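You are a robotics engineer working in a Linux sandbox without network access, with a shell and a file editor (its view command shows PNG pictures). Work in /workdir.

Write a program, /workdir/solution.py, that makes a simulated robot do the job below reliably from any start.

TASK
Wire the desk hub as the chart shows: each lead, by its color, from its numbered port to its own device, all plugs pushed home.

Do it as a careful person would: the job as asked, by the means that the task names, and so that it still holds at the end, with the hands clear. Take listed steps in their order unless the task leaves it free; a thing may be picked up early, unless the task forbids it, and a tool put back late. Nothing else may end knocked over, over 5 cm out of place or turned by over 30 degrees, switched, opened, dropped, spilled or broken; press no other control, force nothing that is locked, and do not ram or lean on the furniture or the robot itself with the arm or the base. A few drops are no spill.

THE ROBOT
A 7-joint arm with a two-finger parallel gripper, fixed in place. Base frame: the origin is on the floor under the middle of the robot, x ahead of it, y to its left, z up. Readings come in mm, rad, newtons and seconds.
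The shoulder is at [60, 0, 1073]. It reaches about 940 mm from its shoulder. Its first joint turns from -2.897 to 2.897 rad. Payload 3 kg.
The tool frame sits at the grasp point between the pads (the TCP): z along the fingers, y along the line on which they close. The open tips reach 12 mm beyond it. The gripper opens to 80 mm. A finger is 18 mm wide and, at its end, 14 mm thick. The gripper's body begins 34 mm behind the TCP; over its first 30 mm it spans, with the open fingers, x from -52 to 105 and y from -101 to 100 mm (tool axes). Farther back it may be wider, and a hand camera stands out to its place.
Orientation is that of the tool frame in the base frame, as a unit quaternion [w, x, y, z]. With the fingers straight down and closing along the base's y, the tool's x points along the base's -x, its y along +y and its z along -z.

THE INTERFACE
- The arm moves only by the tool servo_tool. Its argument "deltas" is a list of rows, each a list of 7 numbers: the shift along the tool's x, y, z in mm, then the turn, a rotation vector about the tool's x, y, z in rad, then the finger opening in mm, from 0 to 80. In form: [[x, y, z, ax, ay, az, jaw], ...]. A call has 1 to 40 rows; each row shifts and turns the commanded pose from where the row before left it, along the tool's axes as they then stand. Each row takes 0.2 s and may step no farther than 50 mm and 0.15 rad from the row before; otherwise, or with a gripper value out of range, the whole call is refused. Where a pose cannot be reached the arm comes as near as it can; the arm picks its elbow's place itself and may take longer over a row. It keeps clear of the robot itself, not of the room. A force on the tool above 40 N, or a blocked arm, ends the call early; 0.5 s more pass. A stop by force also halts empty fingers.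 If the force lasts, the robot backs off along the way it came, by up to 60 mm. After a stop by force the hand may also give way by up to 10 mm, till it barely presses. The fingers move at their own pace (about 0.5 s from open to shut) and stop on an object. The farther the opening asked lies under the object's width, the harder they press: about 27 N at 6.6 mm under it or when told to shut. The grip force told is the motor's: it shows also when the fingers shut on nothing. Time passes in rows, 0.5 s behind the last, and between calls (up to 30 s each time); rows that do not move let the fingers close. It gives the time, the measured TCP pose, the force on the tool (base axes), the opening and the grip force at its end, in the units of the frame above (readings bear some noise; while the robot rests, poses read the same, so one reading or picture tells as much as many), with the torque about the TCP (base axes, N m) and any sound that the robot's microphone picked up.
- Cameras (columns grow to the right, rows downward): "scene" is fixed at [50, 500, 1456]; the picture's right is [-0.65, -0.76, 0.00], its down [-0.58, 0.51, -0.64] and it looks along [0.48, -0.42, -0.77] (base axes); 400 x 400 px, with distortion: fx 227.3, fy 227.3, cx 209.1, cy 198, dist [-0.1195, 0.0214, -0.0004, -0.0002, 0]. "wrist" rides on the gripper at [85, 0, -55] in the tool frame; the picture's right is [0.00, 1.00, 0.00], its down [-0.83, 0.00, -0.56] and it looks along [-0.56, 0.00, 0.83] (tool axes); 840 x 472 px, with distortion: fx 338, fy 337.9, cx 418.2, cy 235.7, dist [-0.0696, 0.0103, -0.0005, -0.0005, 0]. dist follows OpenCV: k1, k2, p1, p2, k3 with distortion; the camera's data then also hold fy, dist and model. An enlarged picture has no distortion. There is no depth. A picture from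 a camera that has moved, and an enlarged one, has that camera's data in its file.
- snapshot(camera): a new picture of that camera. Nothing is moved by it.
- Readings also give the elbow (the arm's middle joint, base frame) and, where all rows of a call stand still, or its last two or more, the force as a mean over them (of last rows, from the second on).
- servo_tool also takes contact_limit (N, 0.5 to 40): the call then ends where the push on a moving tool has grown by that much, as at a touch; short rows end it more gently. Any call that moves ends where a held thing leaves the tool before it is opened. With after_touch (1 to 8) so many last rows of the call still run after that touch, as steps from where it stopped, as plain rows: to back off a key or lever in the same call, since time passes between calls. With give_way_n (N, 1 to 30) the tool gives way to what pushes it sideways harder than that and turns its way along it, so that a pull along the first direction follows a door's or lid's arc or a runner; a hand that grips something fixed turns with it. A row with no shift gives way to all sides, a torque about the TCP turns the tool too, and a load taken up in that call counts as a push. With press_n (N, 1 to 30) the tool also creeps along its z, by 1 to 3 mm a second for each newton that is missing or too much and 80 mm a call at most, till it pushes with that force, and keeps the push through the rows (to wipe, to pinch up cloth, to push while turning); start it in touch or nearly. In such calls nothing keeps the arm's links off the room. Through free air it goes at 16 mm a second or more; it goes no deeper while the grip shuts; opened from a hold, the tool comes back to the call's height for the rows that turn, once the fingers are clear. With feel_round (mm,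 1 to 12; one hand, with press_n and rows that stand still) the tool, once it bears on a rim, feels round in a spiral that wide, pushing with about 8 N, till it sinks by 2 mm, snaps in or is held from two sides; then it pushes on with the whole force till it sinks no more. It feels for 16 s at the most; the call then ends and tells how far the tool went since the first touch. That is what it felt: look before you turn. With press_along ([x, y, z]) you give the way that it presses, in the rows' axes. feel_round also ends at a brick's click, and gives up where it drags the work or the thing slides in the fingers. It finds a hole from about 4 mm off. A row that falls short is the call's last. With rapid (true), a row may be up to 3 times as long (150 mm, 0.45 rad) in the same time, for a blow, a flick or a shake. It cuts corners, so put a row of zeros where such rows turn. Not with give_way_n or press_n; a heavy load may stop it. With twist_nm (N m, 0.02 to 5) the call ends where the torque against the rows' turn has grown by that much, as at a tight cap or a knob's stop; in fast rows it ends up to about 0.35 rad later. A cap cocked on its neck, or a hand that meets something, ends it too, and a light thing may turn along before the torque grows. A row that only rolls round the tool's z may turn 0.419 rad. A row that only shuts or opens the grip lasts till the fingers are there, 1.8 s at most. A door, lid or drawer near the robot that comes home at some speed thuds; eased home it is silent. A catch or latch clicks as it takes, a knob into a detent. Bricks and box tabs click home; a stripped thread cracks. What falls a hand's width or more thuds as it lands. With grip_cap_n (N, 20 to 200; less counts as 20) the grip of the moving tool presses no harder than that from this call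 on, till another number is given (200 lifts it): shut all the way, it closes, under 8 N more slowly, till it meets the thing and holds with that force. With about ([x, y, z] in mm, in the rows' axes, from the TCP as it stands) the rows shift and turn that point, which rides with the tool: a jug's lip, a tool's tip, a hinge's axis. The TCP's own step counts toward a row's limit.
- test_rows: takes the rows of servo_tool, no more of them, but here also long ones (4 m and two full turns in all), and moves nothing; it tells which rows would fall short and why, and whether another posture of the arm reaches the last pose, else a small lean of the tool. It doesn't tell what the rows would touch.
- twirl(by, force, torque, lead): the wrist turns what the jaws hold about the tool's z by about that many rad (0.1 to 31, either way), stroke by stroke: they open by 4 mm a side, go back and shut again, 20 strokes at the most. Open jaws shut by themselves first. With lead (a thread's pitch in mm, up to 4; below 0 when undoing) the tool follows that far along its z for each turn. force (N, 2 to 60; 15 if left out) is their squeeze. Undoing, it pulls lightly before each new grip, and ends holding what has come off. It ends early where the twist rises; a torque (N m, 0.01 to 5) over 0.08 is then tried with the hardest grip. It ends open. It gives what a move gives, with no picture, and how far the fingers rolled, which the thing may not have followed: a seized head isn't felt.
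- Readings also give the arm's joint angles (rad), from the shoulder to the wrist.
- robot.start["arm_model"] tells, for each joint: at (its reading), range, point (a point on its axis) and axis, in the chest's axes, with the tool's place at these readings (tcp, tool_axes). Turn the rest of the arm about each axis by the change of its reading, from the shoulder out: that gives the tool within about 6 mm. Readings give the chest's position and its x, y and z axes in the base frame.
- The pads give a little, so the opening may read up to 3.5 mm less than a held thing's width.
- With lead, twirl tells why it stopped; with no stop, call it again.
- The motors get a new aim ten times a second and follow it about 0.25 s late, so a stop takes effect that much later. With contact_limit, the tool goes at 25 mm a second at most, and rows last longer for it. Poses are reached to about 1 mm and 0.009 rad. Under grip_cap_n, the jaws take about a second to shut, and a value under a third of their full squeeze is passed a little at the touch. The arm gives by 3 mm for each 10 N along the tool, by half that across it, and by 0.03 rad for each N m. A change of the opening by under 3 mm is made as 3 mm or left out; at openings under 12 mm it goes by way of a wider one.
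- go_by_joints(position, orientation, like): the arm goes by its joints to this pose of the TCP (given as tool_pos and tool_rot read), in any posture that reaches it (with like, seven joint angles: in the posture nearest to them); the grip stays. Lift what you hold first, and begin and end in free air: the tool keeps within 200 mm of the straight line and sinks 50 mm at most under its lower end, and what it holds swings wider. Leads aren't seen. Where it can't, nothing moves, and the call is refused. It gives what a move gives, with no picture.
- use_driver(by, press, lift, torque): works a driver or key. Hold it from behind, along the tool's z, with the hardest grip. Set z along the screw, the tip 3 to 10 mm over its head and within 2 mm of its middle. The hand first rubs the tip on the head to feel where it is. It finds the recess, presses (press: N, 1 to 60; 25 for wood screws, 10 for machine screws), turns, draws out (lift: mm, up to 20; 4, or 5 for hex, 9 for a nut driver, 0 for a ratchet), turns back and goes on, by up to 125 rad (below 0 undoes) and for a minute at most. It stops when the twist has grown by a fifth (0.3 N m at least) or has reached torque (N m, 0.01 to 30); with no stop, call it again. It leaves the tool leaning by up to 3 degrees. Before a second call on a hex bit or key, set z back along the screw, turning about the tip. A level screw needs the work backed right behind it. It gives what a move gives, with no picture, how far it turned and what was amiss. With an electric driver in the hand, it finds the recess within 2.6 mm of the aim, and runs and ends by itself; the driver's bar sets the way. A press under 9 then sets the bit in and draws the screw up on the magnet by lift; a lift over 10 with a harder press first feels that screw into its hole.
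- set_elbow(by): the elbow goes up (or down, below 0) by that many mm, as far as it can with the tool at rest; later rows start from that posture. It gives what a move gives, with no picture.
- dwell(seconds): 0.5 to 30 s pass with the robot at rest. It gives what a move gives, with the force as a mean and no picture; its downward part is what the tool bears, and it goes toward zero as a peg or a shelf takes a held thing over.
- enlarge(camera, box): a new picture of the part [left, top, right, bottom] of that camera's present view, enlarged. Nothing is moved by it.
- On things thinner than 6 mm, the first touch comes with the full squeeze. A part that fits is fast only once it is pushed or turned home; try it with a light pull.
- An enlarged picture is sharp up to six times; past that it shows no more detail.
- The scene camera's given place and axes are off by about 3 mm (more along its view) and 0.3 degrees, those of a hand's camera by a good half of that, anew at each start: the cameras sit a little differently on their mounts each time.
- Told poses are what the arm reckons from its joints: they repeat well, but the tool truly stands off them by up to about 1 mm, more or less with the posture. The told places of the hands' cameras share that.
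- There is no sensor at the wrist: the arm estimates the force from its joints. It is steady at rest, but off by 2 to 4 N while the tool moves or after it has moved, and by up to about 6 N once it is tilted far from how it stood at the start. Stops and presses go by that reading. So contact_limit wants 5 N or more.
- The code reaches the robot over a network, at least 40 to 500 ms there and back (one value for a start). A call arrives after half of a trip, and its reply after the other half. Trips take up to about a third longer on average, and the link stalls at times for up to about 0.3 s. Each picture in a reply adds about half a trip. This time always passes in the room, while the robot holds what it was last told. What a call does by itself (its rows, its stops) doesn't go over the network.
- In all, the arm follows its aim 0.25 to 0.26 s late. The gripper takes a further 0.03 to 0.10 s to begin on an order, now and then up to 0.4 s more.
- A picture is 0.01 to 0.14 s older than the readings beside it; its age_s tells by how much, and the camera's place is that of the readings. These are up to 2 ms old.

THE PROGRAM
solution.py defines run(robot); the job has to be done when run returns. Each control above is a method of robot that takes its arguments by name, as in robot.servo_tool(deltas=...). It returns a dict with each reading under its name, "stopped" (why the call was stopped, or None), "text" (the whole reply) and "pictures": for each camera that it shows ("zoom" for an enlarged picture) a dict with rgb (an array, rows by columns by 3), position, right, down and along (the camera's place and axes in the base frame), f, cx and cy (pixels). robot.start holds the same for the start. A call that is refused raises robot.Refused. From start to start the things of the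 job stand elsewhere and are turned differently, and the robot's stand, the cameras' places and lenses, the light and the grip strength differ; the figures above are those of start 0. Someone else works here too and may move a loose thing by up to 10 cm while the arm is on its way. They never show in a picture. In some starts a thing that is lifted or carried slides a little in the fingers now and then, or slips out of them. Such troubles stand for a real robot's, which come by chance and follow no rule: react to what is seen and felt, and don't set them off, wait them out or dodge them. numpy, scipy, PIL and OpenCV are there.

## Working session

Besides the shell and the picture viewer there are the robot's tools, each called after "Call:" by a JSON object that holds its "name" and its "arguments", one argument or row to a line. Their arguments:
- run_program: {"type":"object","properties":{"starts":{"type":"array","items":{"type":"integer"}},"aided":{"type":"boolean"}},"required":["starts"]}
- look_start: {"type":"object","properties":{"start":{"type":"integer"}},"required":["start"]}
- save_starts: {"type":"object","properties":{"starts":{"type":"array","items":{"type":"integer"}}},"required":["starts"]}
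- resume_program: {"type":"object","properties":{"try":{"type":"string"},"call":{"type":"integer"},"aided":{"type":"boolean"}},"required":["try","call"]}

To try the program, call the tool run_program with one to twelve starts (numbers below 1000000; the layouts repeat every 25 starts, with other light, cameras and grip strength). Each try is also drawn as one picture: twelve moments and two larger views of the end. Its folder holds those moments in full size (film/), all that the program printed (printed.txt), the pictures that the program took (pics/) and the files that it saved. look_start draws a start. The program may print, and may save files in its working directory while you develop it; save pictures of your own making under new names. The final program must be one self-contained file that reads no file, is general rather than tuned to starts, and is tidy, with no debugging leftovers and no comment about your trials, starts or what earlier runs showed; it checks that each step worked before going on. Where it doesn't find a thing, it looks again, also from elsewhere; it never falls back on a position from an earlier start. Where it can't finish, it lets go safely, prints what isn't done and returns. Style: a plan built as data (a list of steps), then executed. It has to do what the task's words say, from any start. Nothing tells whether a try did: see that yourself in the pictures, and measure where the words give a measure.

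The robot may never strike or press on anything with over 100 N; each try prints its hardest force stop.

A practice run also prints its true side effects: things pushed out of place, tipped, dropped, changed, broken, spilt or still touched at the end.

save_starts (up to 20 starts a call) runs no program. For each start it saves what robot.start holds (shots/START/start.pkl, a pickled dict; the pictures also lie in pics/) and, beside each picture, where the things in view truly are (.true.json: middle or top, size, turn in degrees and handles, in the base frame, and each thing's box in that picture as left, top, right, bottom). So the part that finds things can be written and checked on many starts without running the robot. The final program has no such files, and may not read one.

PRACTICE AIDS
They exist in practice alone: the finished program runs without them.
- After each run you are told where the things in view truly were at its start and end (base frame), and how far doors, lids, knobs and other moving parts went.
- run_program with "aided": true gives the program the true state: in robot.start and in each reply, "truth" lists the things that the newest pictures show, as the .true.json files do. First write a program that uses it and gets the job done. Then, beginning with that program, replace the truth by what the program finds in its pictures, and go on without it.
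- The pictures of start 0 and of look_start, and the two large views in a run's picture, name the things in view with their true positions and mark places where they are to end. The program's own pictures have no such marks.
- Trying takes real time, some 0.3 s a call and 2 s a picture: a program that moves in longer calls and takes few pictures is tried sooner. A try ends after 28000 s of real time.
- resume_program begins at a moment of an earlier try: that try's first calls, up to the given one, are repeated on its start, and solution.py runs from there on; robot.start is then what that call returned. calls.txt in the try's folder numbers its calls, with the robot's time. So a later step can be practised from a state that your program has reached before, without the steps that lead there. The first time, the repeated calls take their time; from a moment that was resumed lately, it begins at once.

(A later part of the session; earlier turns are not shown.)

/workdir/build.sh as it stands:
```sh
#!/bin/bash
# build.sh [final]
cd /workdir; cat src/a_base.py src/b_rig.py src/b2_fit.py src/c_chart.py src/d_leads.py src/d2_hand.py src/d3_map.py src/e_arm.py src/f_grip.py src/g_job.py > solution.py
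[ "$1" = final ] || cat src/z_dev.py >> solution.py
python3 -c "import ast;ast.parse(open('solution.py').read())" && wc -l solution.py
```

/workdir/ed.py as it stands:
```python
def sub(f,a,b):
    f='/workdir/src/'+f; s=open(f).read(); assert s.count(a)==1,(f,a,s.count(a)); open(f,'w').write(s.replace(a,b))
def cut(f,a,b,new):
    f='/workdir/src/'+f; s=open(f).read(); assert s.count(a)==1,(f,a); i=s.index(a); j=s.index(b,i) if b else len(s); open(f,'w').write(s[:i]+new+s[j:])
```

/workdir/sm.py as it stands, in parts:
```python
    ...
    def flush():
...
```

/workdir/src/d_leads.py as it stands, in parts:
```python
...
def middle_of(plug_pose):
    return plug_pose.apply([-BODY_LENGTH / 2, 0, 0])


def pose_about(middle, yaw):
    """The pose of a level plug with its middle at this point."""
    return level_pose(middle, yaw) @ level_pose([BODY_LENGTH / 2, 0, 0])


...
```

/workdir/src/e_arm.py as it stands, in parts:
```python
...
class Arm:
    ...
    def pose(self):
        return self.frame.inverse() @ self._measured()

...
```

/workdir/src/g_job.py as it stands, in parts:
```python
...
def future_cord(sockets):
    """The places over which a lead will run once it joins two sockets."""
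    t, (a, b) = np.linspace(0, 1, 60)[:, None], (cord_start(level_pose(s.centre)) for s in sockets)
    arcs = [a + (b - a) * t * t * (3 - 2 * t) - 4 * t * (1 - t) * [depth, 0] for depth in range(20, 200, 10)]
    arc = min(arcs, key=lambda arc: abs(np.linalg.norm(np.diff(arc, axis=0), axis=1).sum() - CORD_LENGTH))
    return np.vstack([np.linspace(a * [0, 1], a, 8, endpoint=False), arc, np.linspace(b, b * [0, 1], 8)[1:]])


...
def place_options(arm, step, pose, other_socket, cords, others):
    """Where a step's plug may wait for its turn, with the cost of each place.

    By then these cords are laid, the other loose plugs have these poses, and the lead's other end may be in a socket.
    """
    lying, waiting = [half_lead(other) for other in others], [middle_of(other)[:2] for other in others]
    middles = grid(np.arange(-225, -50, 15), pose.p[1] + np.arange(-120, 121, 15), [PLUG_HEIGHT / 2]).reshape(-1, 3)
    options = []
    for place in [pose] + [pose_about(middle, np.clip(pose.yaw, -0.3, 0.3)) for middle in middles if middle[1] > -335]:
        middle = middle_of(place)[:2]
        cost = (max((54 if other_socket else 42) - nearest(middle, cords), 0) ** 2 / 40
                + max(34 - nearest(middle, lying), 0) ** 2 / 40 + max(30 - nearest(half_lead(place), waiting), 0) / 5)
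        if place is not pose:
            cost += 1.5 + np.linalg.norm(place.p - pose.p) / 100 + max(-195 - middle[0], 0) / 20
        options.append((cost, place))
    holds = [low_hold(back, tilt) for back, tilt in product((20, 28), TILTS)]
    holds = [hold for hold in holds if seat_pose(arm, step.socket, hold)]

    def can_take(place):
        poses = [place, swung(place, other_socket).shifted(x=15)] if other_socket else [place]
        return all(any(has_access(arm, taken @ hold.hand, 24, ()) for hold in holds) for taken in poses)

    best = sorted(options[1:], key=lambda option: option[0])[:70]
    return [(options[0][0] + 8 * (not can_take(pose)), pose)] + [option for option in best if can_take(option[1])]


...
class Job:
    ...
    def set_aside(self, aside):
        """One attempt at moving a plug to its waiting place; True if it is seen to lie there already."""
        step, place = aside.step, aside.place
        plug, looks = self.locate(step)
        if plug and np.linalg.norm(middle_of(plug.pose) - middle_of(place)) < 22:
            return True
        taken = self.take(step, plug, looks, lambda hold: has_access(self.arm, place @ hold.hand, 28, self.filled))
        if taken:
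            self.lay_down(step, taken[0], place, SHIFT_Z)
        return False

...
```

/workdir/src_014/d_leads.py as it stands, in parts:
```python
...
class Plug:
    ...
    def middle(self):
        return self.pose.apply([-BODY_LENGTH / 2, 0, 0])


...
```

View /workdir/view/a.png

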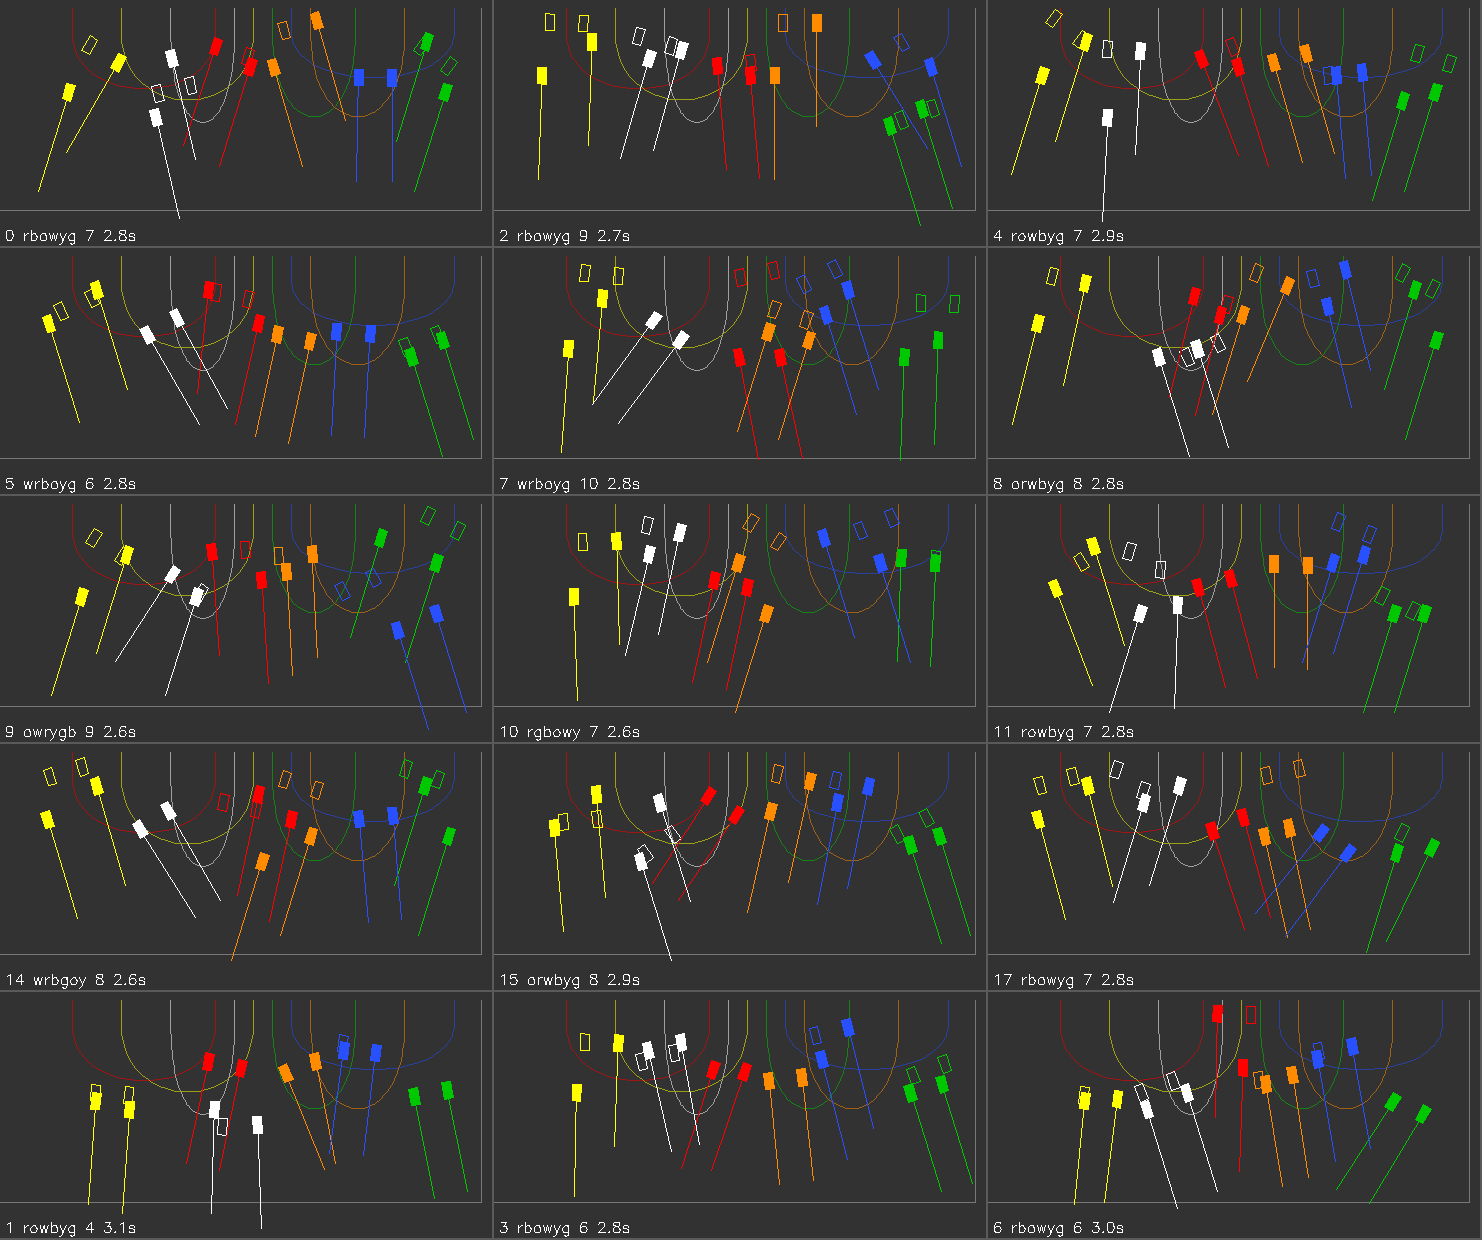

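```bash
cd /workdir && python3 - <<'EOF'
from ed import *
sub('g_job.py','(b - a) * t * t * (3 - 2 * t) - 4','(b - a) * t * (0.6 + 0.4 * t * (3 - 2 * t)) - 4')
sub('g_job.py','''    options = []
    for place in [pose] + [pose_about(middle, np.clip(pose.yaw, -0.3, 0.3)) for middle in middles if middle[1] > -335]:''','''    middles = middles[(middles[:, 1] > -335) & (np.linalg.norm(middles - middle_of(pose), axis=1) > 25)]
    options = []
    for place in [pose] + [pose_about(middle, np.clip(pose.yaw, -0.3, 0.3)) for middle in middles]:''')
sub('g_job.py','middle_of(place)) < 22','middle_of(place)) < 18')
s=open('sm.py').read()
s=s.replace('''m=re.match(r'> #(\\d+) connect \\[ (\\S+)\\]',l)
        if m: flush(); cur=[f'{m[1]} {m[2]}']''','''m=re.match(r'> #(\\d+) (?:connect|set_aside) \\[ (\\S+?)(?: to \\[\\s*(\\S+)\\s+(\\S+) .*)?\\]',l)
        if m: flush(); cur=[f'{m[1]} {m[2]}'+(f'~to({float(m[3]):.0f},{float(m[4]):.0f})' if m[3] else '')]''')
s=s.replace('''(None|\\[Hold\\(b(\\d+)\\S* a\\S+ t(\\d+)\\S* y(\\S+)\\) (\\d+))',l): cur.append('NOGRIP' if m[1]=='None' else f'b{m[2]}t{m[3]}y{m[4]}o{m[5]}c'+l.split()[-1])''','''(None|\\[Hold\\(b(\\d+)\\S* a\\S+ t(\\d+)\\S* y(\\S+)\\) (\\d+)\\S* (\\S+)\\])',l): cur.append('NOGRIP' if m[1]=='None' else f'b{m[2]}t{m[3]}y{m[4]}'+(f' CROWD{float(m[6]):.0f}' if float(m[6])>1.5 else ''))''')
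s=s.replace('''r'connect  -> (\\w+)',l): cur.append('OK' if m[1]=='True' else 'x')''','''r'(connect|set_aside)  -> (\\w+)',l): cur.append('OK' if m[2]=='True' else 'x')''')
s=s.replace('''if bad and s.endswith('OK') and not re.search(r'POP|STOP|tug|survey|LOST|H\\[|MISS',s): ok.append(cur[0].split()[1])''','''clean=not re.search(r'POP|STOP|tug|survey|LOST|MISS|PULL|CROWD|FAIL|feel',s); nm=cur[0].split()[1]; nm=nm[0]+re.sub('ort|~.*','',nm.split('>')[1])[:2]
            if bad and clean and s.endswith('OK'): ok.append(nm+('=' if '~' in s else ''))
            elif bad and clean and '~' in s and 'lay_down' in s: ok.append(nm+'~')''')
open('sm.py','w').write(s)
EOF
./build.sh; python3 t13.py 0 7 && python3 sm.py 014 -b 5 | head -5
```

```text
1629 solution.py
== 5
29 white>port2 (-98,161,6@29 m.003) w16.1 feel OK
   ok: wLI
84 red>DRIVE (-48,82,5@-8 m.006) NOGRIP PULL#96 [-115,92@-13 -182,114 c3.6 w1.9 x
108 red>DRIVE (-116,92,5@-21 m.005) w13.0 feel OK
```

Call:
{"name": "run_program", "arguments": {
  "starts": [0,2,4,7,8,9,10,14,12,13,16,18],
  "aided": true
}}

```text
start 0: the program ran to its end; ended at 1148 s after 762 calls; force stops 0; side effects: none; picture: runs/015_start0/film.png
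truly, at the start (base frame, mm): red lead middle [448.0, 278.0, 743.0]; red wide plug middle [567.0, 308.0, 745.0], turned -63.0 degrees; red small plug middle [538.0, 361.0, 745.0], turned -63.0 degrees; yellow lead middle [272.0, 464.0, 742.0]; yellow wide plug middle [396.0, 464.0, 745.0], turned -76.0 degrees; yellow small plug middle [380.0, 522.0, 745.0], turned -76.0 degrees; white lead middle [370.0, 258.0, 743.0]; white wide plug middle [459.0, 344.0, 746.0], turned -32.0 degrees; white small plug middle [408.0, 376.0, 745.0], turned -32.0 degrees; green lead middle [700.0, 22.0, 742.0]; green wide plug middle [800.0, 102.0, 745.0], turned -81.0 degrees; green small plug middle [808.0, 42.0, 745.0], turned -81.0 degrees; orange lead middle [615.0, 176.0, 742.0]; orange wide plug middle [647.0, 295.0, 745.0], turned -29.0 degrees; orange small plug middle [699.0, 265.0, 745.0], turned -29.0 degrees; blue lead middle [616.0, 36.0, 742.0]
truly, at the end (base frame, mm): red lead middle [449.0, 415.0, 767.0]; red wide plug middle [577.0, 400.0, 776.0], turned -45.0 degrees; red small plug middle [395.0, 578.0, 774.0], turned -40.0 degrees; yellow lead middle [464.0, 372.0, 761.0]; yellow wide plug middle [625.0, 352.0, 776.0], turned -45.0 degrees; yellow small plug middle [457.0, 518.0, 776.0], turned -45.0 degrees; white lead middle [478.0, 380.0, 764.0]; white wide plug middle [601.0, 375.0, 776.0], turned -44.0 degrees; white small plug middle [520.0, 457.0, 776.0], turned -45.0 degrees; green lead middle [633.0, 184.0, 758.0]; green wide plug middle [649.0, 327.0, 776.0], turned -45.0 degrees; green small plug middle [753.0, 222.0, 776.0], turned -45.0 degrees; orange lead middle [679.0, 141.0, 754.0]; orange wide plug middle [697.0, 279.0, 776.0], turned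 -45.0 degrees; orange small plug middle [815.0, 160.0, 776.0], turned -45.0 degrees; blue lead middle [711.0, 137.0, 758.0]
All six leads are plugged in.

start 2: the program ran to its end; ended at 1191 s after 733 calls; force stops 0; side effects: none; picture: runs/015_start2/film.png
truly, at the start (base frame, mm): red lead middle [506.0, 181.0, 742.0]; red wide plug middle [606.0, 253.0, 745.0], turned -40.0 degrees; red small plug middle [559.0, 291.0, 745.0], turned -40.0 degrees; yellow lead middle [334.0, 457.0, 742.0]; yellow wide plug middle [443.0, 515.0, 745.0], turned -48.0 degrees; yellow small plug middle [402.0, 559.0, 745.0], turned -48.0 degrees; white lead middle [406.0, 345.0, 742.0]; white wide plug middle [526.0, 376.0, 745.0], turned -61.0 degrees; white small plug middle [498.0, 429.0, 745.0], turned -61.0 degrees; green lead middle [700.0, -129.0, 743.0]; green wide plug middle [723.0, -8.0, 745.0], turned -24.0 degrees; green small plug middle [777.0, -35.0, 746.0], turned -26.0 degrees; orange lead middle [632.0, 158.0, 742.0]; orange wide plug middle [696.0, 263.0, 745.0], turned -45.0 degrees; orange small plug middle [738.0, 220.0, 745.0], turned -45.0 degrees; blue lead middle [764.0, -20.0, 742.0]
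truly, at the end (base frame, mm): red lead middle [464.0, 376.0, 759.0]; red wide plug middle [612.0, 364.0, 776.0], turned -45.0 degrees; red small plug middle [430.0, 544.0, 776.0], turned -44.0 degrees; yellow lead middle [498.0, 339.0, 760.0]; yellow wide plug middle [660.0, 316.0, 776.0], turned -46.0 degrees; yellow small plug middle [492.0, 482.0, 776.0], turned -45.0 degrees; white lead middle [502.0, 318.0, 755.0]; white wide plug middle [636.0, 340.0, 776.0], turned -45.0 degrees; white small plug middle [556.0, 421.0, 776.0], turned -45.0 degrees; green lead middle [643.0, 190.0, 757.0]; green wide plug middle [684.0, 292.0, 776.0], turned -45.0 degrees; green small plug middle [788.0, 187.0, 776.0], turned -45.0 degrees; orange lead middle [712.0, 107.0, 754.0]; orange wide plug middle [732.0, 244.0, 776.0], turned -45.0 degrees; orange small plug middle [850.0, 125.0, 776.0], turned -46.0 degrees; blue lead middle [747.0, 99.0, 758.0]
All six leads are plugged in.

start 4: the program ran to its end; ended at 1065 s after 638 calls; force stops 0; side effects: none; picture: runs/015_start4/film.png
truly, at the start (base frame, mm): red lead middle [464.0, 192.0, 742.0]; red wide plug middle [540.0, 289.0, 745.0], turned -24.0 degrees; red small plug middle [485.0, 313.0, 745.0], turned -24.0 degrees; yellow lead middle [235.0, 506.0, 742.0]; yellow wide plug middle [357.0, 490.0, 745.0], turned -83.0 degrees; yellow small plug middle [349.0, 550.0, 745.0], turned -83.0 degrees; white lead middle [309.0, 342.0, 742.0]; white wide plug middle [418.0, 400.0, 745.0], turned -48.0 degrees; white small plug middle [379.0, 445.0, 745.0], turned -48.0 degrees; green lead middle [673.0, -34.0, 742.0]; green wide plug middle [764.0, 48.0, 745.0], turned -62.0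 degrees; green small plug middle [791.0, -6.0, 745.0], turned -62.0 degrees; orange lead middle [539.0, 99.0, 742.0]; orange wide plug middle [572.0, 218.0, 745.0], turned -29.0 degrees; orange small plug middle [624.0, 187.0, 745.0], turned -29.0 degrees; blue lead middle [571.0, 21.0, 742.0]
truly, at the end (base frame, mm): red lead middle [392.0, 379.0, 755.0]; red wide plug middle [541.0, 364.0, 776.0], turned -45.0 degrees; red small plug middle [359.0, 544.0, 776.0], turned -44.0 degrees; yellow lead middle [432.0, 327.0, 759.0]; yellow wide plug middle [589.0, 316.0, 776.0], turned -45.0 degrees; yellow small plug middle [421.0, 483.0, 776.0], turned -45.0 degrees; white lead middle [433.0, 317.0, 755.0]; white wide plug middle [565.0, 340.0, 776.0], turned -45.0 degrees; white small plug middle [485.0, 421.0, 776.0], turned -45.0 degrees; green lead middle [584.0, 160.0, 758.0]; green wide plug middle [614.0, 292.0, 776.0], turned -45.0 degrees; green small plug middle [717.0, 187.0, 776.0], turned -45.0 degrees; orange lead middle [641.0, 106.0, 756.0]; orange wide plug middle [662.0, 244.0, 776.0], turned -45.0 degrees; orange small plug middle [780.0, 124.0, 776.0], turned -45.0 degrees; blue lead middle [676.0, 101.0, 758.0]
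All six leads are plugged in.

start 7: the program ran to its end; ended at 1527 s after 837 calls; force stops 0; side effects: none; picture: runs/015_start7/film.png
truly, at the start (base frame, mm): red lead middle [240.0, 510.0, 742.0]; red wide plug middle [290.0, 629.0, 745.0], turned 12.0 degrees; red small plug middle [231.0, 616.0, 745.0], turned 12.0 degrees; yellow lead middle [-29.0, 503.0, 742.0]; yellow wide plug middle [13.0, 620.0, 745.0], turned -5.0 degrees; yellow small plug middle [-47.0, 624.0, 745.0], turned -5.0 degrees; white lead middle [28.0, 427.0, 742.0]; white wide plug middle [123.0, 505.0, 745.0], turned -37.0 degrees; white small plug middle [75.0, 541.0, 745.0], turned -37.0 degrees; green lead middle [579.0, 451.0, 742.0]; green wide plug middle [552.0, 572.0, 745.0], turned -1.0 degrees; green small plug middle [612.0, 569.0, 745.0], turned -1.0 degrees; orange lead middle [282.0, 437.0, 742.0]; orange wide plug middle [291.0, 560.0, 745.0], turned -18.0 degrees; orange small plug middle [347.0, 540.0, 745.0], turned -18.0 degrees; blue lead middle [423.0, 511.0, 742.0]
truly, at the end (base frame, mm): red lead middle [-138.0, 534.0, 748.0]; red wide plug middle [-71.0, 428.0, 745.0], turned -93.0 degrees; red small plug middle [-81.0, 638.0, 776.0], turned -1.0 degrees; yellow lead middle [121.0, 536.0, 758.0]; yellow wide plug middle [243.0, 640.0, 776.0], turned -1.0 degrees; yellow small plug middle [7.0, 639.0, 776.0], turned 0.0 degrees; white lead middle [134.0, 527.0, 755.0]; white wide plug middle [209.0, 640.0, 776.0], turned 0.0 degrees; white small plug middle [95.0, 641.0, 776.0], turned 0.0 degrees; green lead middle [350.0, 526.0, 758.0]; green wide plug middle [277.0, 640.0, 776.0], turned 0.0 degrees; green small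 plug middle [425.0, 639.0, 776.0], turned 0.0 degrees; orange lead middle [430.0, 527.0, 757.0]; orange wide plug middle [345.0, 640.0, 776.0], turned 0.0 degrees; orange small plug middle [513.0, 639.0, 776.0], turned 0.0 degrees; blue lead middle [458.0, 550.0, 757.0]
DEV TIME LIMIT 11

start 8: the program ran to its end; ended at 1325 s after 849 calls; force stops 0; side effects: none; picture: runs/015_start8/film.png
truly, at the start (base frame, mm): red lead middle [205.0, -377.0, 744.0]; red wide plug middle [250.0, -484.0, 745.0], turned -149.0 degrees; red small plug middle [301.0, -452.0, 745.0], turned -149.0 degrees; yellow lead middle [417.0, -214.0, 742.0]; yellow wide plug middle [455.0, -332.0, 745.0], turned -148.0 degrees; yellow small plug middle [505.0, -299.0, 745.0], turned -148.0 degrees; white lead middle [110.0, -354.0, 742.0]; white wide plug middle [212.0, -424.0, 745.0], turned -111.0 degrees; white small plug middle [233.0, -368.0, 745.0], turned -111.0 degrees; orange lead middle [161.0, -473.0, 742.0]; orange wide plug middle [252.0, -562.0, 745.0], turned -158.0 degrees; blue lead middle [56.0, -591.0, 744.0]; wiring chart middle [437.0, -672.0, 912.0], turned -129.0 degrees
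truly, at the end (base frame, mm): red lead middle [347.0, -350.0, 755.0]; red wide plug middle [329.0, -506.0, 776.0], turned -135.0 degrees; red small plug middle [509.0, -324.0, 776.0], turned -134.0 degrees; yellow lead middle [291.0, -397.0, 760.0]; yellow wide plug middle [281.0, -554.0, 776.0], turned -135.0 degrees; yellow small plug middle [447.0, -386.0, 776.0], turned -135.0 degrees; white lead middle [266.0, -404.0, 756.0]; white wide plug middle [305.0, -530.0, 776.0], turned -136.0 degrees; white small plug middle [386.0, -450.0, 776.0], turned -135.0 degrees; green lead middle [122.0, -551.0, 756.0]; green wide plug middle [256.0, -578.0, 776.0], turned -133.0 degrees; green small plug middle [151.0, -682.0, 776.0], turned -135.0 degrees; orange lead middle [63.0, -614.0, 755.0]; orange wide plug middle [209.0, -626.0, 776.0], turned -135.0 degrees; orange small plug middle [89.0, -744.0, 776.0], turned -135.0 degrees; blue lead middle [65.0, -640.0, 762.0]
All six leads are plugged in.

start 9: the program ran to its end; ended at 871 s after 620 calls; force stops 0; side effects: none; picture: runs/015_start9/film.png
truly, at the start (base frame, mm): red lead middle [207.0, 403.0, 742.0]; red wide plug middle [228.0, 524.0, 745.0], turned 4.0 degrees; red small plug middle [168.0, 519.0, 745.0], turned 4.0 degrees; yellow lead middle [-81.0, 428.0, 742.0]; yellow wide plug middle [9.0, 513.0, 745.0], turned -32.0 degrees; yellow small plug middle [-43.0, 544.0, 745.0], turned -32.0 degrees; white lead middle [57.0, 363.0, 742.0]; white wide plug middle [148.0, 447.0, 745.0], turned -33.0 degrees; white small plug middle [97.0, 480.0, 745.0], turned -33.0 degrees; green lead middle [529.0, 463.0, 743.0]; green wide plug middle [553.0, 584.0, 745.0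], turned -26.0 degrees; green small plug middle [607.0, 557.0, 745.0], turned -27.0 degrees; orange lead middle [324.0, 395.0, 742.0]; orange wide plug middle [288.0, 513.0, 745.0], turned 3.0 degrees; orange small plug middle [348.0, 515.0, 745.0], turned 3.0 degrees; blue lead middle [480.0, 354.0, 743.0]
truly, at the end (base frame, mm): red lead middle [66.0, 497.0, 759.0]; red wide plug middle [175.0, 590.0, 776.0], turned 1.0 degrees; red small plug middle [-81.0, 589.0, 776.0], turned 1.0 degrees; yellow lead middle [116.0, 491.0, 760.0]; yellow wide plug middle [243.0, 590.0, 776.0], turned 0.0 degrees; yellow small plug middle [7.0, 589.0, 776.0], turned 0.0 degrees; white lead middle [136.0, 477.0, 756.0]; white wide plug middle [209.0, 590.0, 776.0], turned 0.0 degrees; white small plug middle [95.0, 591.0, 776.0], turned 0.0 degrees; green lead middle [349.0, 476.0, 757.0]; green wide plug middle [277.0, 590.0, 776.0], turned 0.0 degrees; green small plug middle [425.0, 589.0, 776.0], turned 0.0 degrees; orange lead middle [429.0, 478.0, 755.0]; orange wide plug middle [345.0, 590.0, 776.0], turned 0.0 degrees; orange small plug middle [513.0, 589.0, 776.0], turned 0.0 degrees; blue lead middle [458.0, 499.0, 763.0]
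All six leads are plugged in.

start 10: the program ran to its end; ended at 1156 s after 619 calls; force stops 0; side effects: none; picture: runs/015_start10/film.png
truly, at the start (base frame, mm): red lead middle [189.0, 395.0, 742.0]; red wide plug middle [244.0, 506.0, 745.0], turned -12.0 degrees; red small plug middle [185.0, 518.0, 745.0], turned -12.0 degrees; yellow lead middle [-18.0, 469.0, 742.0]; yellow wide plug middle [9.0, 590.0, 745.0], turned 1.0 degrees; yellow small plug middle [-50.0, 587.0, 745.0], turned 1.0 degrees; white lead middle [67.0, 494.0, 742.0]; white wide plug middle [123.0, 604.0, 745.0], turned -13.0 degrees; white small plug middle [65.0, 618.0, 745.0], turned -13.0 degrees; green lead middle [544.0, 438.0, 742.0]; green wide plug middle [519.0, 559.0, 745.0], turned -2.0 degrees; green small plug middle [579.0, 555.0, 745.0], turned -2.0 degrees; orange lead middle [267.0, 496.0, 742.0]; orange wide plug middle [250.0, 622.0, 745.0], turned -34.0 degrees; orange small plug middle [299.0, 588.0, 745.0], turned -34.0 degrees; blue lead middle [483.0, 502.0, 742.0]
truly, at the end (base frame, mm): red lead middle [67.0, 543.0, 755.0]; red wide plug middle [176.0, 640.0, 775.0], turned 1.0 degrees; red small plug middle [-78.0, 638.0, 773.0], turned 9.0 degrees; yellow lead middle [114.0, 541.0, 759.0]; yellow wide plug middle [243.0, 640.0, 776.0], turned 0.0 degrees; yellow small plug middle [7.0, 639.0, 776.0], turned 0.0 degrees; white lead middle [130.0, 529.0, 755.0]; white wide plug middle [209.0, 640.0, 776.0], turned -1.0 degrees; white small plug middle [95.0, 641.0, 776.0], turned 0.0 degrees; green lead middle [353.0, 526.0, 756.0]; green wide plug middle [278.0, 640.0, 776.0], turned 0.0 degrees; green small plug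 middle [425.0, 639.0, 776.0], turned 0.0 degrees; orange lead middle [463.0, 542.0, 758.0]; orange wide plug middle [345.0, 640.0, 776.0], turned 0.0 degrees; orange small plug middle [512.0, 638.0, 775.0], turned -3.0 degrees; blue lead middle [450.0, 552.0, 757.0]
All six leads are plugged in.

start 14: the program ran to its end; ended at 1353 s after 755 calls; force stops 0; side effects: none; picture: runs/015_start14/film.png
truly, at the start (base frame, mm): red lead middle [413.0, 353.0, 743.0]; red wide plug middle [530.0, 392.0, 745.0], turned -57.0 degrees; red small plug middle [497.0, 442.0, 745.0], turned -57.0 degrees; yellow lead middle [280.0, 575.0, 742.0]; yellow wide plug middle [364.0, 666.0, 745.0], turned -29.0 degrees; yellow small plug middle [311.0, 694.0, 745.0], turned -29.0 degrees; white lead middle [359.0, 391.0, 743.0]; white wide plug middle [418.0, 502.0, 745.0], turned -14.0 degrees; white small plug middle [359.0, 514.0, 745.0], turned -13.0 degrees; green lead middle [693.0, 153.0, 742.0]; green wide plug middle [771.0, 255.0, 745.0], turned -63.0 degrees; green small plug middle [797.0, 201.0, 745.0], turned -63.0 degrees; orange lead middle [511.0, 313.0, 742.0]; orange wide plug middle [605.0, 394.0, 745.0], turned -63.0 degrees; orange small plug middle [630.0, 340.0, 745.0], turned -63.0 degrees; blue lead middle [595.0, 139.0, 742.0]
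truly, at the end (base frame, mm): red lead middle [387.0, 521.0, 757.0]; red wide plug middle [541.0, 506.0, 776.0], turned -45.0 degrees; red small plug middle [359.0, 686.0, 776.0], turned -44.0 degrees; yellow lead middle [425.0, 486.0, 761.0]; yellow wide plug middle [589.0, 458.0, 776.0], turned -45.0 degrees; yellow small plug middle [421.0, 624.0, 776.0], turned -45.0 degrees; white lead middle [445.0, 438.0, 754.0]; white wide plug middle [565.0, 482.0, 776.0], turned -45.0 degrees; white small plug middle [485.0, 563.0, 776.0], turned -45.0 degrees; green lead middle [603.0, 289.0, 757.0]; green wide plug middle [613.0, 434.0, 776.0], turned -46.0 degrees; green small plug middle [717.0, 328.0, 776.0], turned -45.0 degrees; orange lead middle [642.0, 245.0, 756.0]; orange wide plug middle [662.0, 385.0, 776.0], turned -45.0 degrees; orange small plug middle [780.0, 266.0, 776.0], turned -45.0 degrees; blue lead middle [675.0, 242.0, 762.0]
All six leads are plugged in.

start 12: the program ran to its end; ended at 1090 s after 743 calls; force stops 0; side effects: none; picture: runs/015_start12/film.png
truly, at the start (base frame, mm): red lead middle [551.0, 293.0, 742.0]; red wide plug middle [649.0, 367.0, 745.0], turned -40.0 degrees; red small plug middle [602.0, 405.0, 745.0], turned -38.0 degrees; yellow lead middle [315.0, 495.0, 742.0]; yellow wide plug middle [416.0, 566.0, 745.0], turned -41.0 degrees; yellow small plug middle [370.0, 604.0, 745.0], turned -41.0 degrees; white lead middle [381.0, 286.0, 742.0]; white wide plug middle [486.0, 352.0, 745.0], turned -44.0 degrees; white small plug middle [443.0, 393.0, 745.0], turned -44.0 degrees; green lead middle [753.0, 30.0, 742.0]; green wide plug middle [804.0, 143.0, 745.0], turned -40.0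 degrees; orange lead middle [541.0, 203.0, 744.0]; orange wide plug middle [610.0, 302.0, 747.0], turned -54.0 degrees; orange small plug middle [654.0, 259.0, 745.0], turned -50.0 degrees; blue lead middle [674.0, 82.0, 742.0]; blue wide plug middle [669.0, 205.0, 745.0], turned -11.0 degrees
truly, at the end (base frame, mm): red lead middle [469.0, 454.0, 755.0]; red wide plug middle [612.0, 435.0, 776.0], turned -45.0 degrees; red small plug middle [430.0, 615.0, 776.0], turned -44.0 degrees; yellow lead middle [499.0, 405.0, 757.0]; yellow wide plug middle [660.0, 387.0, 776.0], turned -45.0 degrees; yellow small plug middle [492.0, 553.0, 776.0], turned -45.0 degrees; white lead middle [516.0, 367.0, 753.0]; white wide plug middle [636.0, 411.0, 776.0], turned -45.0 degrees; white small plug middle [556.0, 492.0, 776.0], turned -45.0 degrees; green lead middle [678.0, 223.0, 755.0]; green wide plug middle [684.0, 363.0, 776.0], turned -45.0 degrees; green small plug middle [788.0, 257.0, 776.0], turned -45.0 degrees; orange lead middle [675.0, 250.0, 758.0]; orange wide plug middle [537.0, 410.0, 750.0], turned 39.0 degrees; orange small plug middle [850.0, 195.0, 776.0], turned -45.0 degrees; blue lead middle [743.0, 177.0, 757.0]
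Not done: orange lead into port 6

start 13: the program ran to its end; ended at 1197 s after 890 calls; force stops 0; side effects: none; picture: runs/015_start13/film.png
truly, at the start (base frame, mm): red lead middle [293.0, -356.0, 745.0]; red wide plug middle [308.0, -476.0, 745.0], turned -160.0 degrees; red small plug middle [364.0, -454.0, 745.0], turned -160.0 degrees; yellow lead middle [449.0, -167.0, 742.0]; yellow wide plug middle [501.0, -279.0, 745.0], turned -141.0 degrees; yellow small plug middle [547.0, -241.0, 745.0], turned -141.0 degrees; white lead middle [251.0, -281.0, 742.0]; white wide plug middle [345.0, -363.0, 745.0], turned -117.0 degrees; white small plug middle [372.0, -309.0, 745.0], turned -117.0 degrees; green lead middle [-87.0, -558.0, 742.0]; green wide plug middle [10.0, -634.0, 745.0], turned -142.0 degrees; green small plug middle [-38.0, -670.0, 745.0], turned -142.0 degrees; orange lead middle [153.0, -371.0, 742.0]; orange wide plug middle [229.0, -468.0, 745.0], turned -156.0 degrees; orange small plug middle [174.0, -491.0, 745.0], turned -156.0 degrees; blue lead middle [52.0, -489.0, 742.0]
truly, at the end (base frame, mm): red lead middle [384.0, -313.0, 754.0]; red wide plug middle [364.0, -471.0, 776.0], turned -135.0 degrees; red small plug middle [544.0, -289.0, 776.0], turned -134.0 degrees; yellow lead middle [309.0, -425.0, 767.0]; yellow wide plug middle [316.0, -519.0, 776.0], turned -135.0 degrees; yellow small plug middle [413.0, -312.0, 745.0], turned 130.0 degrees; white lead middle [339.0, -433.0, 755.0]; white wide plug middle [340.0, -495.0, 776.0], turned -135.0 degrees; white small plug middle [421.0, -414.0, 776.0], turned -135.0 degrees; green lead middle [160.0, -513.0, 758.0]; green wide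 plug middle [292.0, -543.0, 776.0], turned -135.0 degrees; green small plug middle [187.0, -647.0, 776.0], turned -135.0 degrees; orange lead middle [105.0, -570.0, 757.0]; orange wide plug middle [244.0, -591.0, 776.0], turned -135.0 degrees; orange small plug middle [124.0, -709.0, 776.0], turned -135.0 degrees; blue lead middle [100.0, -606.0, 757.0]
Not done: yellow lead into CARDS

start 16: the program ran to its end; ended at 1517 s after 1139 calls; force stops 0; side effects: none; picture: runs/015_start16/film.png
truly, at the start (base frame, mm): red lead middle [232.0, 560.0, 745.0]; red wide plug middle [335.0, 627.0, 745.0], turned -5.0 degrees; red small plug middle [275.0, 631.0, 745.0], turned -5.0 degrees; yellow lead middle [2.0, 428.0, 742.0]; yellow wide plug middle [0.0, 552.0, 745.0], turned 15.0 degrees; yellow small plug middle [-57.0, 536.0, 745.0], turned 15.0 degrees; white lead middle [168.0, 446.0, 742.0]; white wide plug middle [184.0, 569.0, 745.0], turned 7.0 degrees; white small plug middle [124.0, 562.0, 745.0], turned 7.0 degrees; green lead middle [607.0, 397.0, 743.0]; green wide plug middle [514.0, 479.0, 746.0], turned 35.0 degrees; green small plug middle [565.0, 512.0, 745.0], turned 34.0 degrees; orange lead middle [261.0, 387.0, 742.0]; orange wide plug middle [268.0, 510.0, 745.0], turned -17.0 degrees; orange small plug middle [325.0, 492.0, 745.0], turned -17.0 degrees; blue lead middle [508.0, 461.0, 742.0]
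truly, at the end (base frame, mm): red lead middle [28.0, 556.0, 765.0]; red wide plug middle [175.0, 640.0, 776.0], turned 0.0 degrees; red small plug middle [-81.0, 639.0, 776.0], turned 0.0 degrees; yellow lead middle [121.0, 537.0, 759.0]; yellow wide plug middle [243.0, 640.0, 776.0], turned 0.0 degrees; yellow small plug middle [7.0, 639.0, 776.0], turned 0.0 degrees; white lead middle [141.0, 525.0, 755.0]; white wide plug middle [210.0, 640.0, 776.0], turned 1.0 degrees; white small plug middle [95.0, 641.0, 776.0], turned 0.0 degrees; green lead middle [352.0, 446.0, 743.0]; green wide plug middle [434.0, 519.0, 746.0], turned -55.0 degrees; green small plug middle [453.0, 514.0, 746.0], turned -55.0 degrees; orange lead middle [431.0, 527.0, 757.0]; orange wide plug middle [345.0, 640.0, 776.0], turned 0.0 degrees; orange small plug middle [513.0, 639.0, 776.0], turned 0.0 degrees; blue lead middle [452.0, 550.0, 757.0]
DEV TIME LIMIT 10

start 18: the program ran to its end; ended at 1041 s after 662 calls; force stops 0; side effects: none; picture: runs/015_start18/film.png
truly, at the start (base frame, mm): red lead middle [439.0, -66.0, 742.0]; red wide plug middle [544.0, -131.0, 745.0], turned -108.0 degrees; red small plug middle [561.0, -73.0, 745.0], turned -108.0 degrees; yellow lead middle [319.0, 41.0, 743.0]; yellow wide plug middle [436.0, 81.0, 746.0], turned -57.0 degrees; yellow small plug middle [403.0, 130.0, 745.0], turned -57.0 degrees; white lead middle [454.0, 74.0, 742.0]; white wide plug middle [577.0, 62.0, 745.0], turned -81.0 degrees; white small plug middle [568.0, 122.0, 745.0], turned -81.0 degrees; green lead middle [417.0, -416.0, 742.0]; green wide plug middle [535.0, -453.0, 745.0], turned -122.0 degrees; green small plug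 middle [502.0, -503.0, 745.0], turned -122.0 degrees; orange lead middle [467.0, -245.0, 742.0]; orange wide plug middle [567.0, -232.0, 745.0], turned -69.0 degrees; orange small plug middle [586.0, -289.0, 745.0], turned -70.0 degrees; blue lead middle [360.0, -293.0, 742.0]
truly, at the end (base frame, mm): red lead middle [502.0, 29.0, 759.0]; red wide plug middle [590.0, -75.0, 776.0], turned -90.0 degrees; red small plug middle [589.0, 181.0, 776.0], turned -89.0 degrees; yellow lead middle [490.0, -21.0, 760.0]; yellow wide plug middle [590.0, -143.0, 776.0], turned -91.0 degrees; yellow small plug middle [589.0, 93.0, 776.0], turned -90.0 degrees; white lead middle [491.0, -64.0, 755.0]; white wide plug middle [590.0, -109.0, 776.0], turned -91.0 degrees; white small plug middle [591.0, 5.0, 776.0], turned -90.0 degrees; green lead middle [476.0, -250.0, 758.0]; green wide plug middle [590.0, -177.0, 776.0], turned -89.0 degrees; green small plug middle [589.0, -325.0, 776.0], turned -90.0 degrees; orange lead middle [488.0, -305.0, 756.0]; orange wide plug middle [591.0, -245.0, 776.0], turned -90.0 degrees; orange small plug middle [589.0, -413.0, 776.0], turned -90.0 degrees; blue lead middle [500.0, -358.0, 758.0]
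All six leads are plugged in.
```

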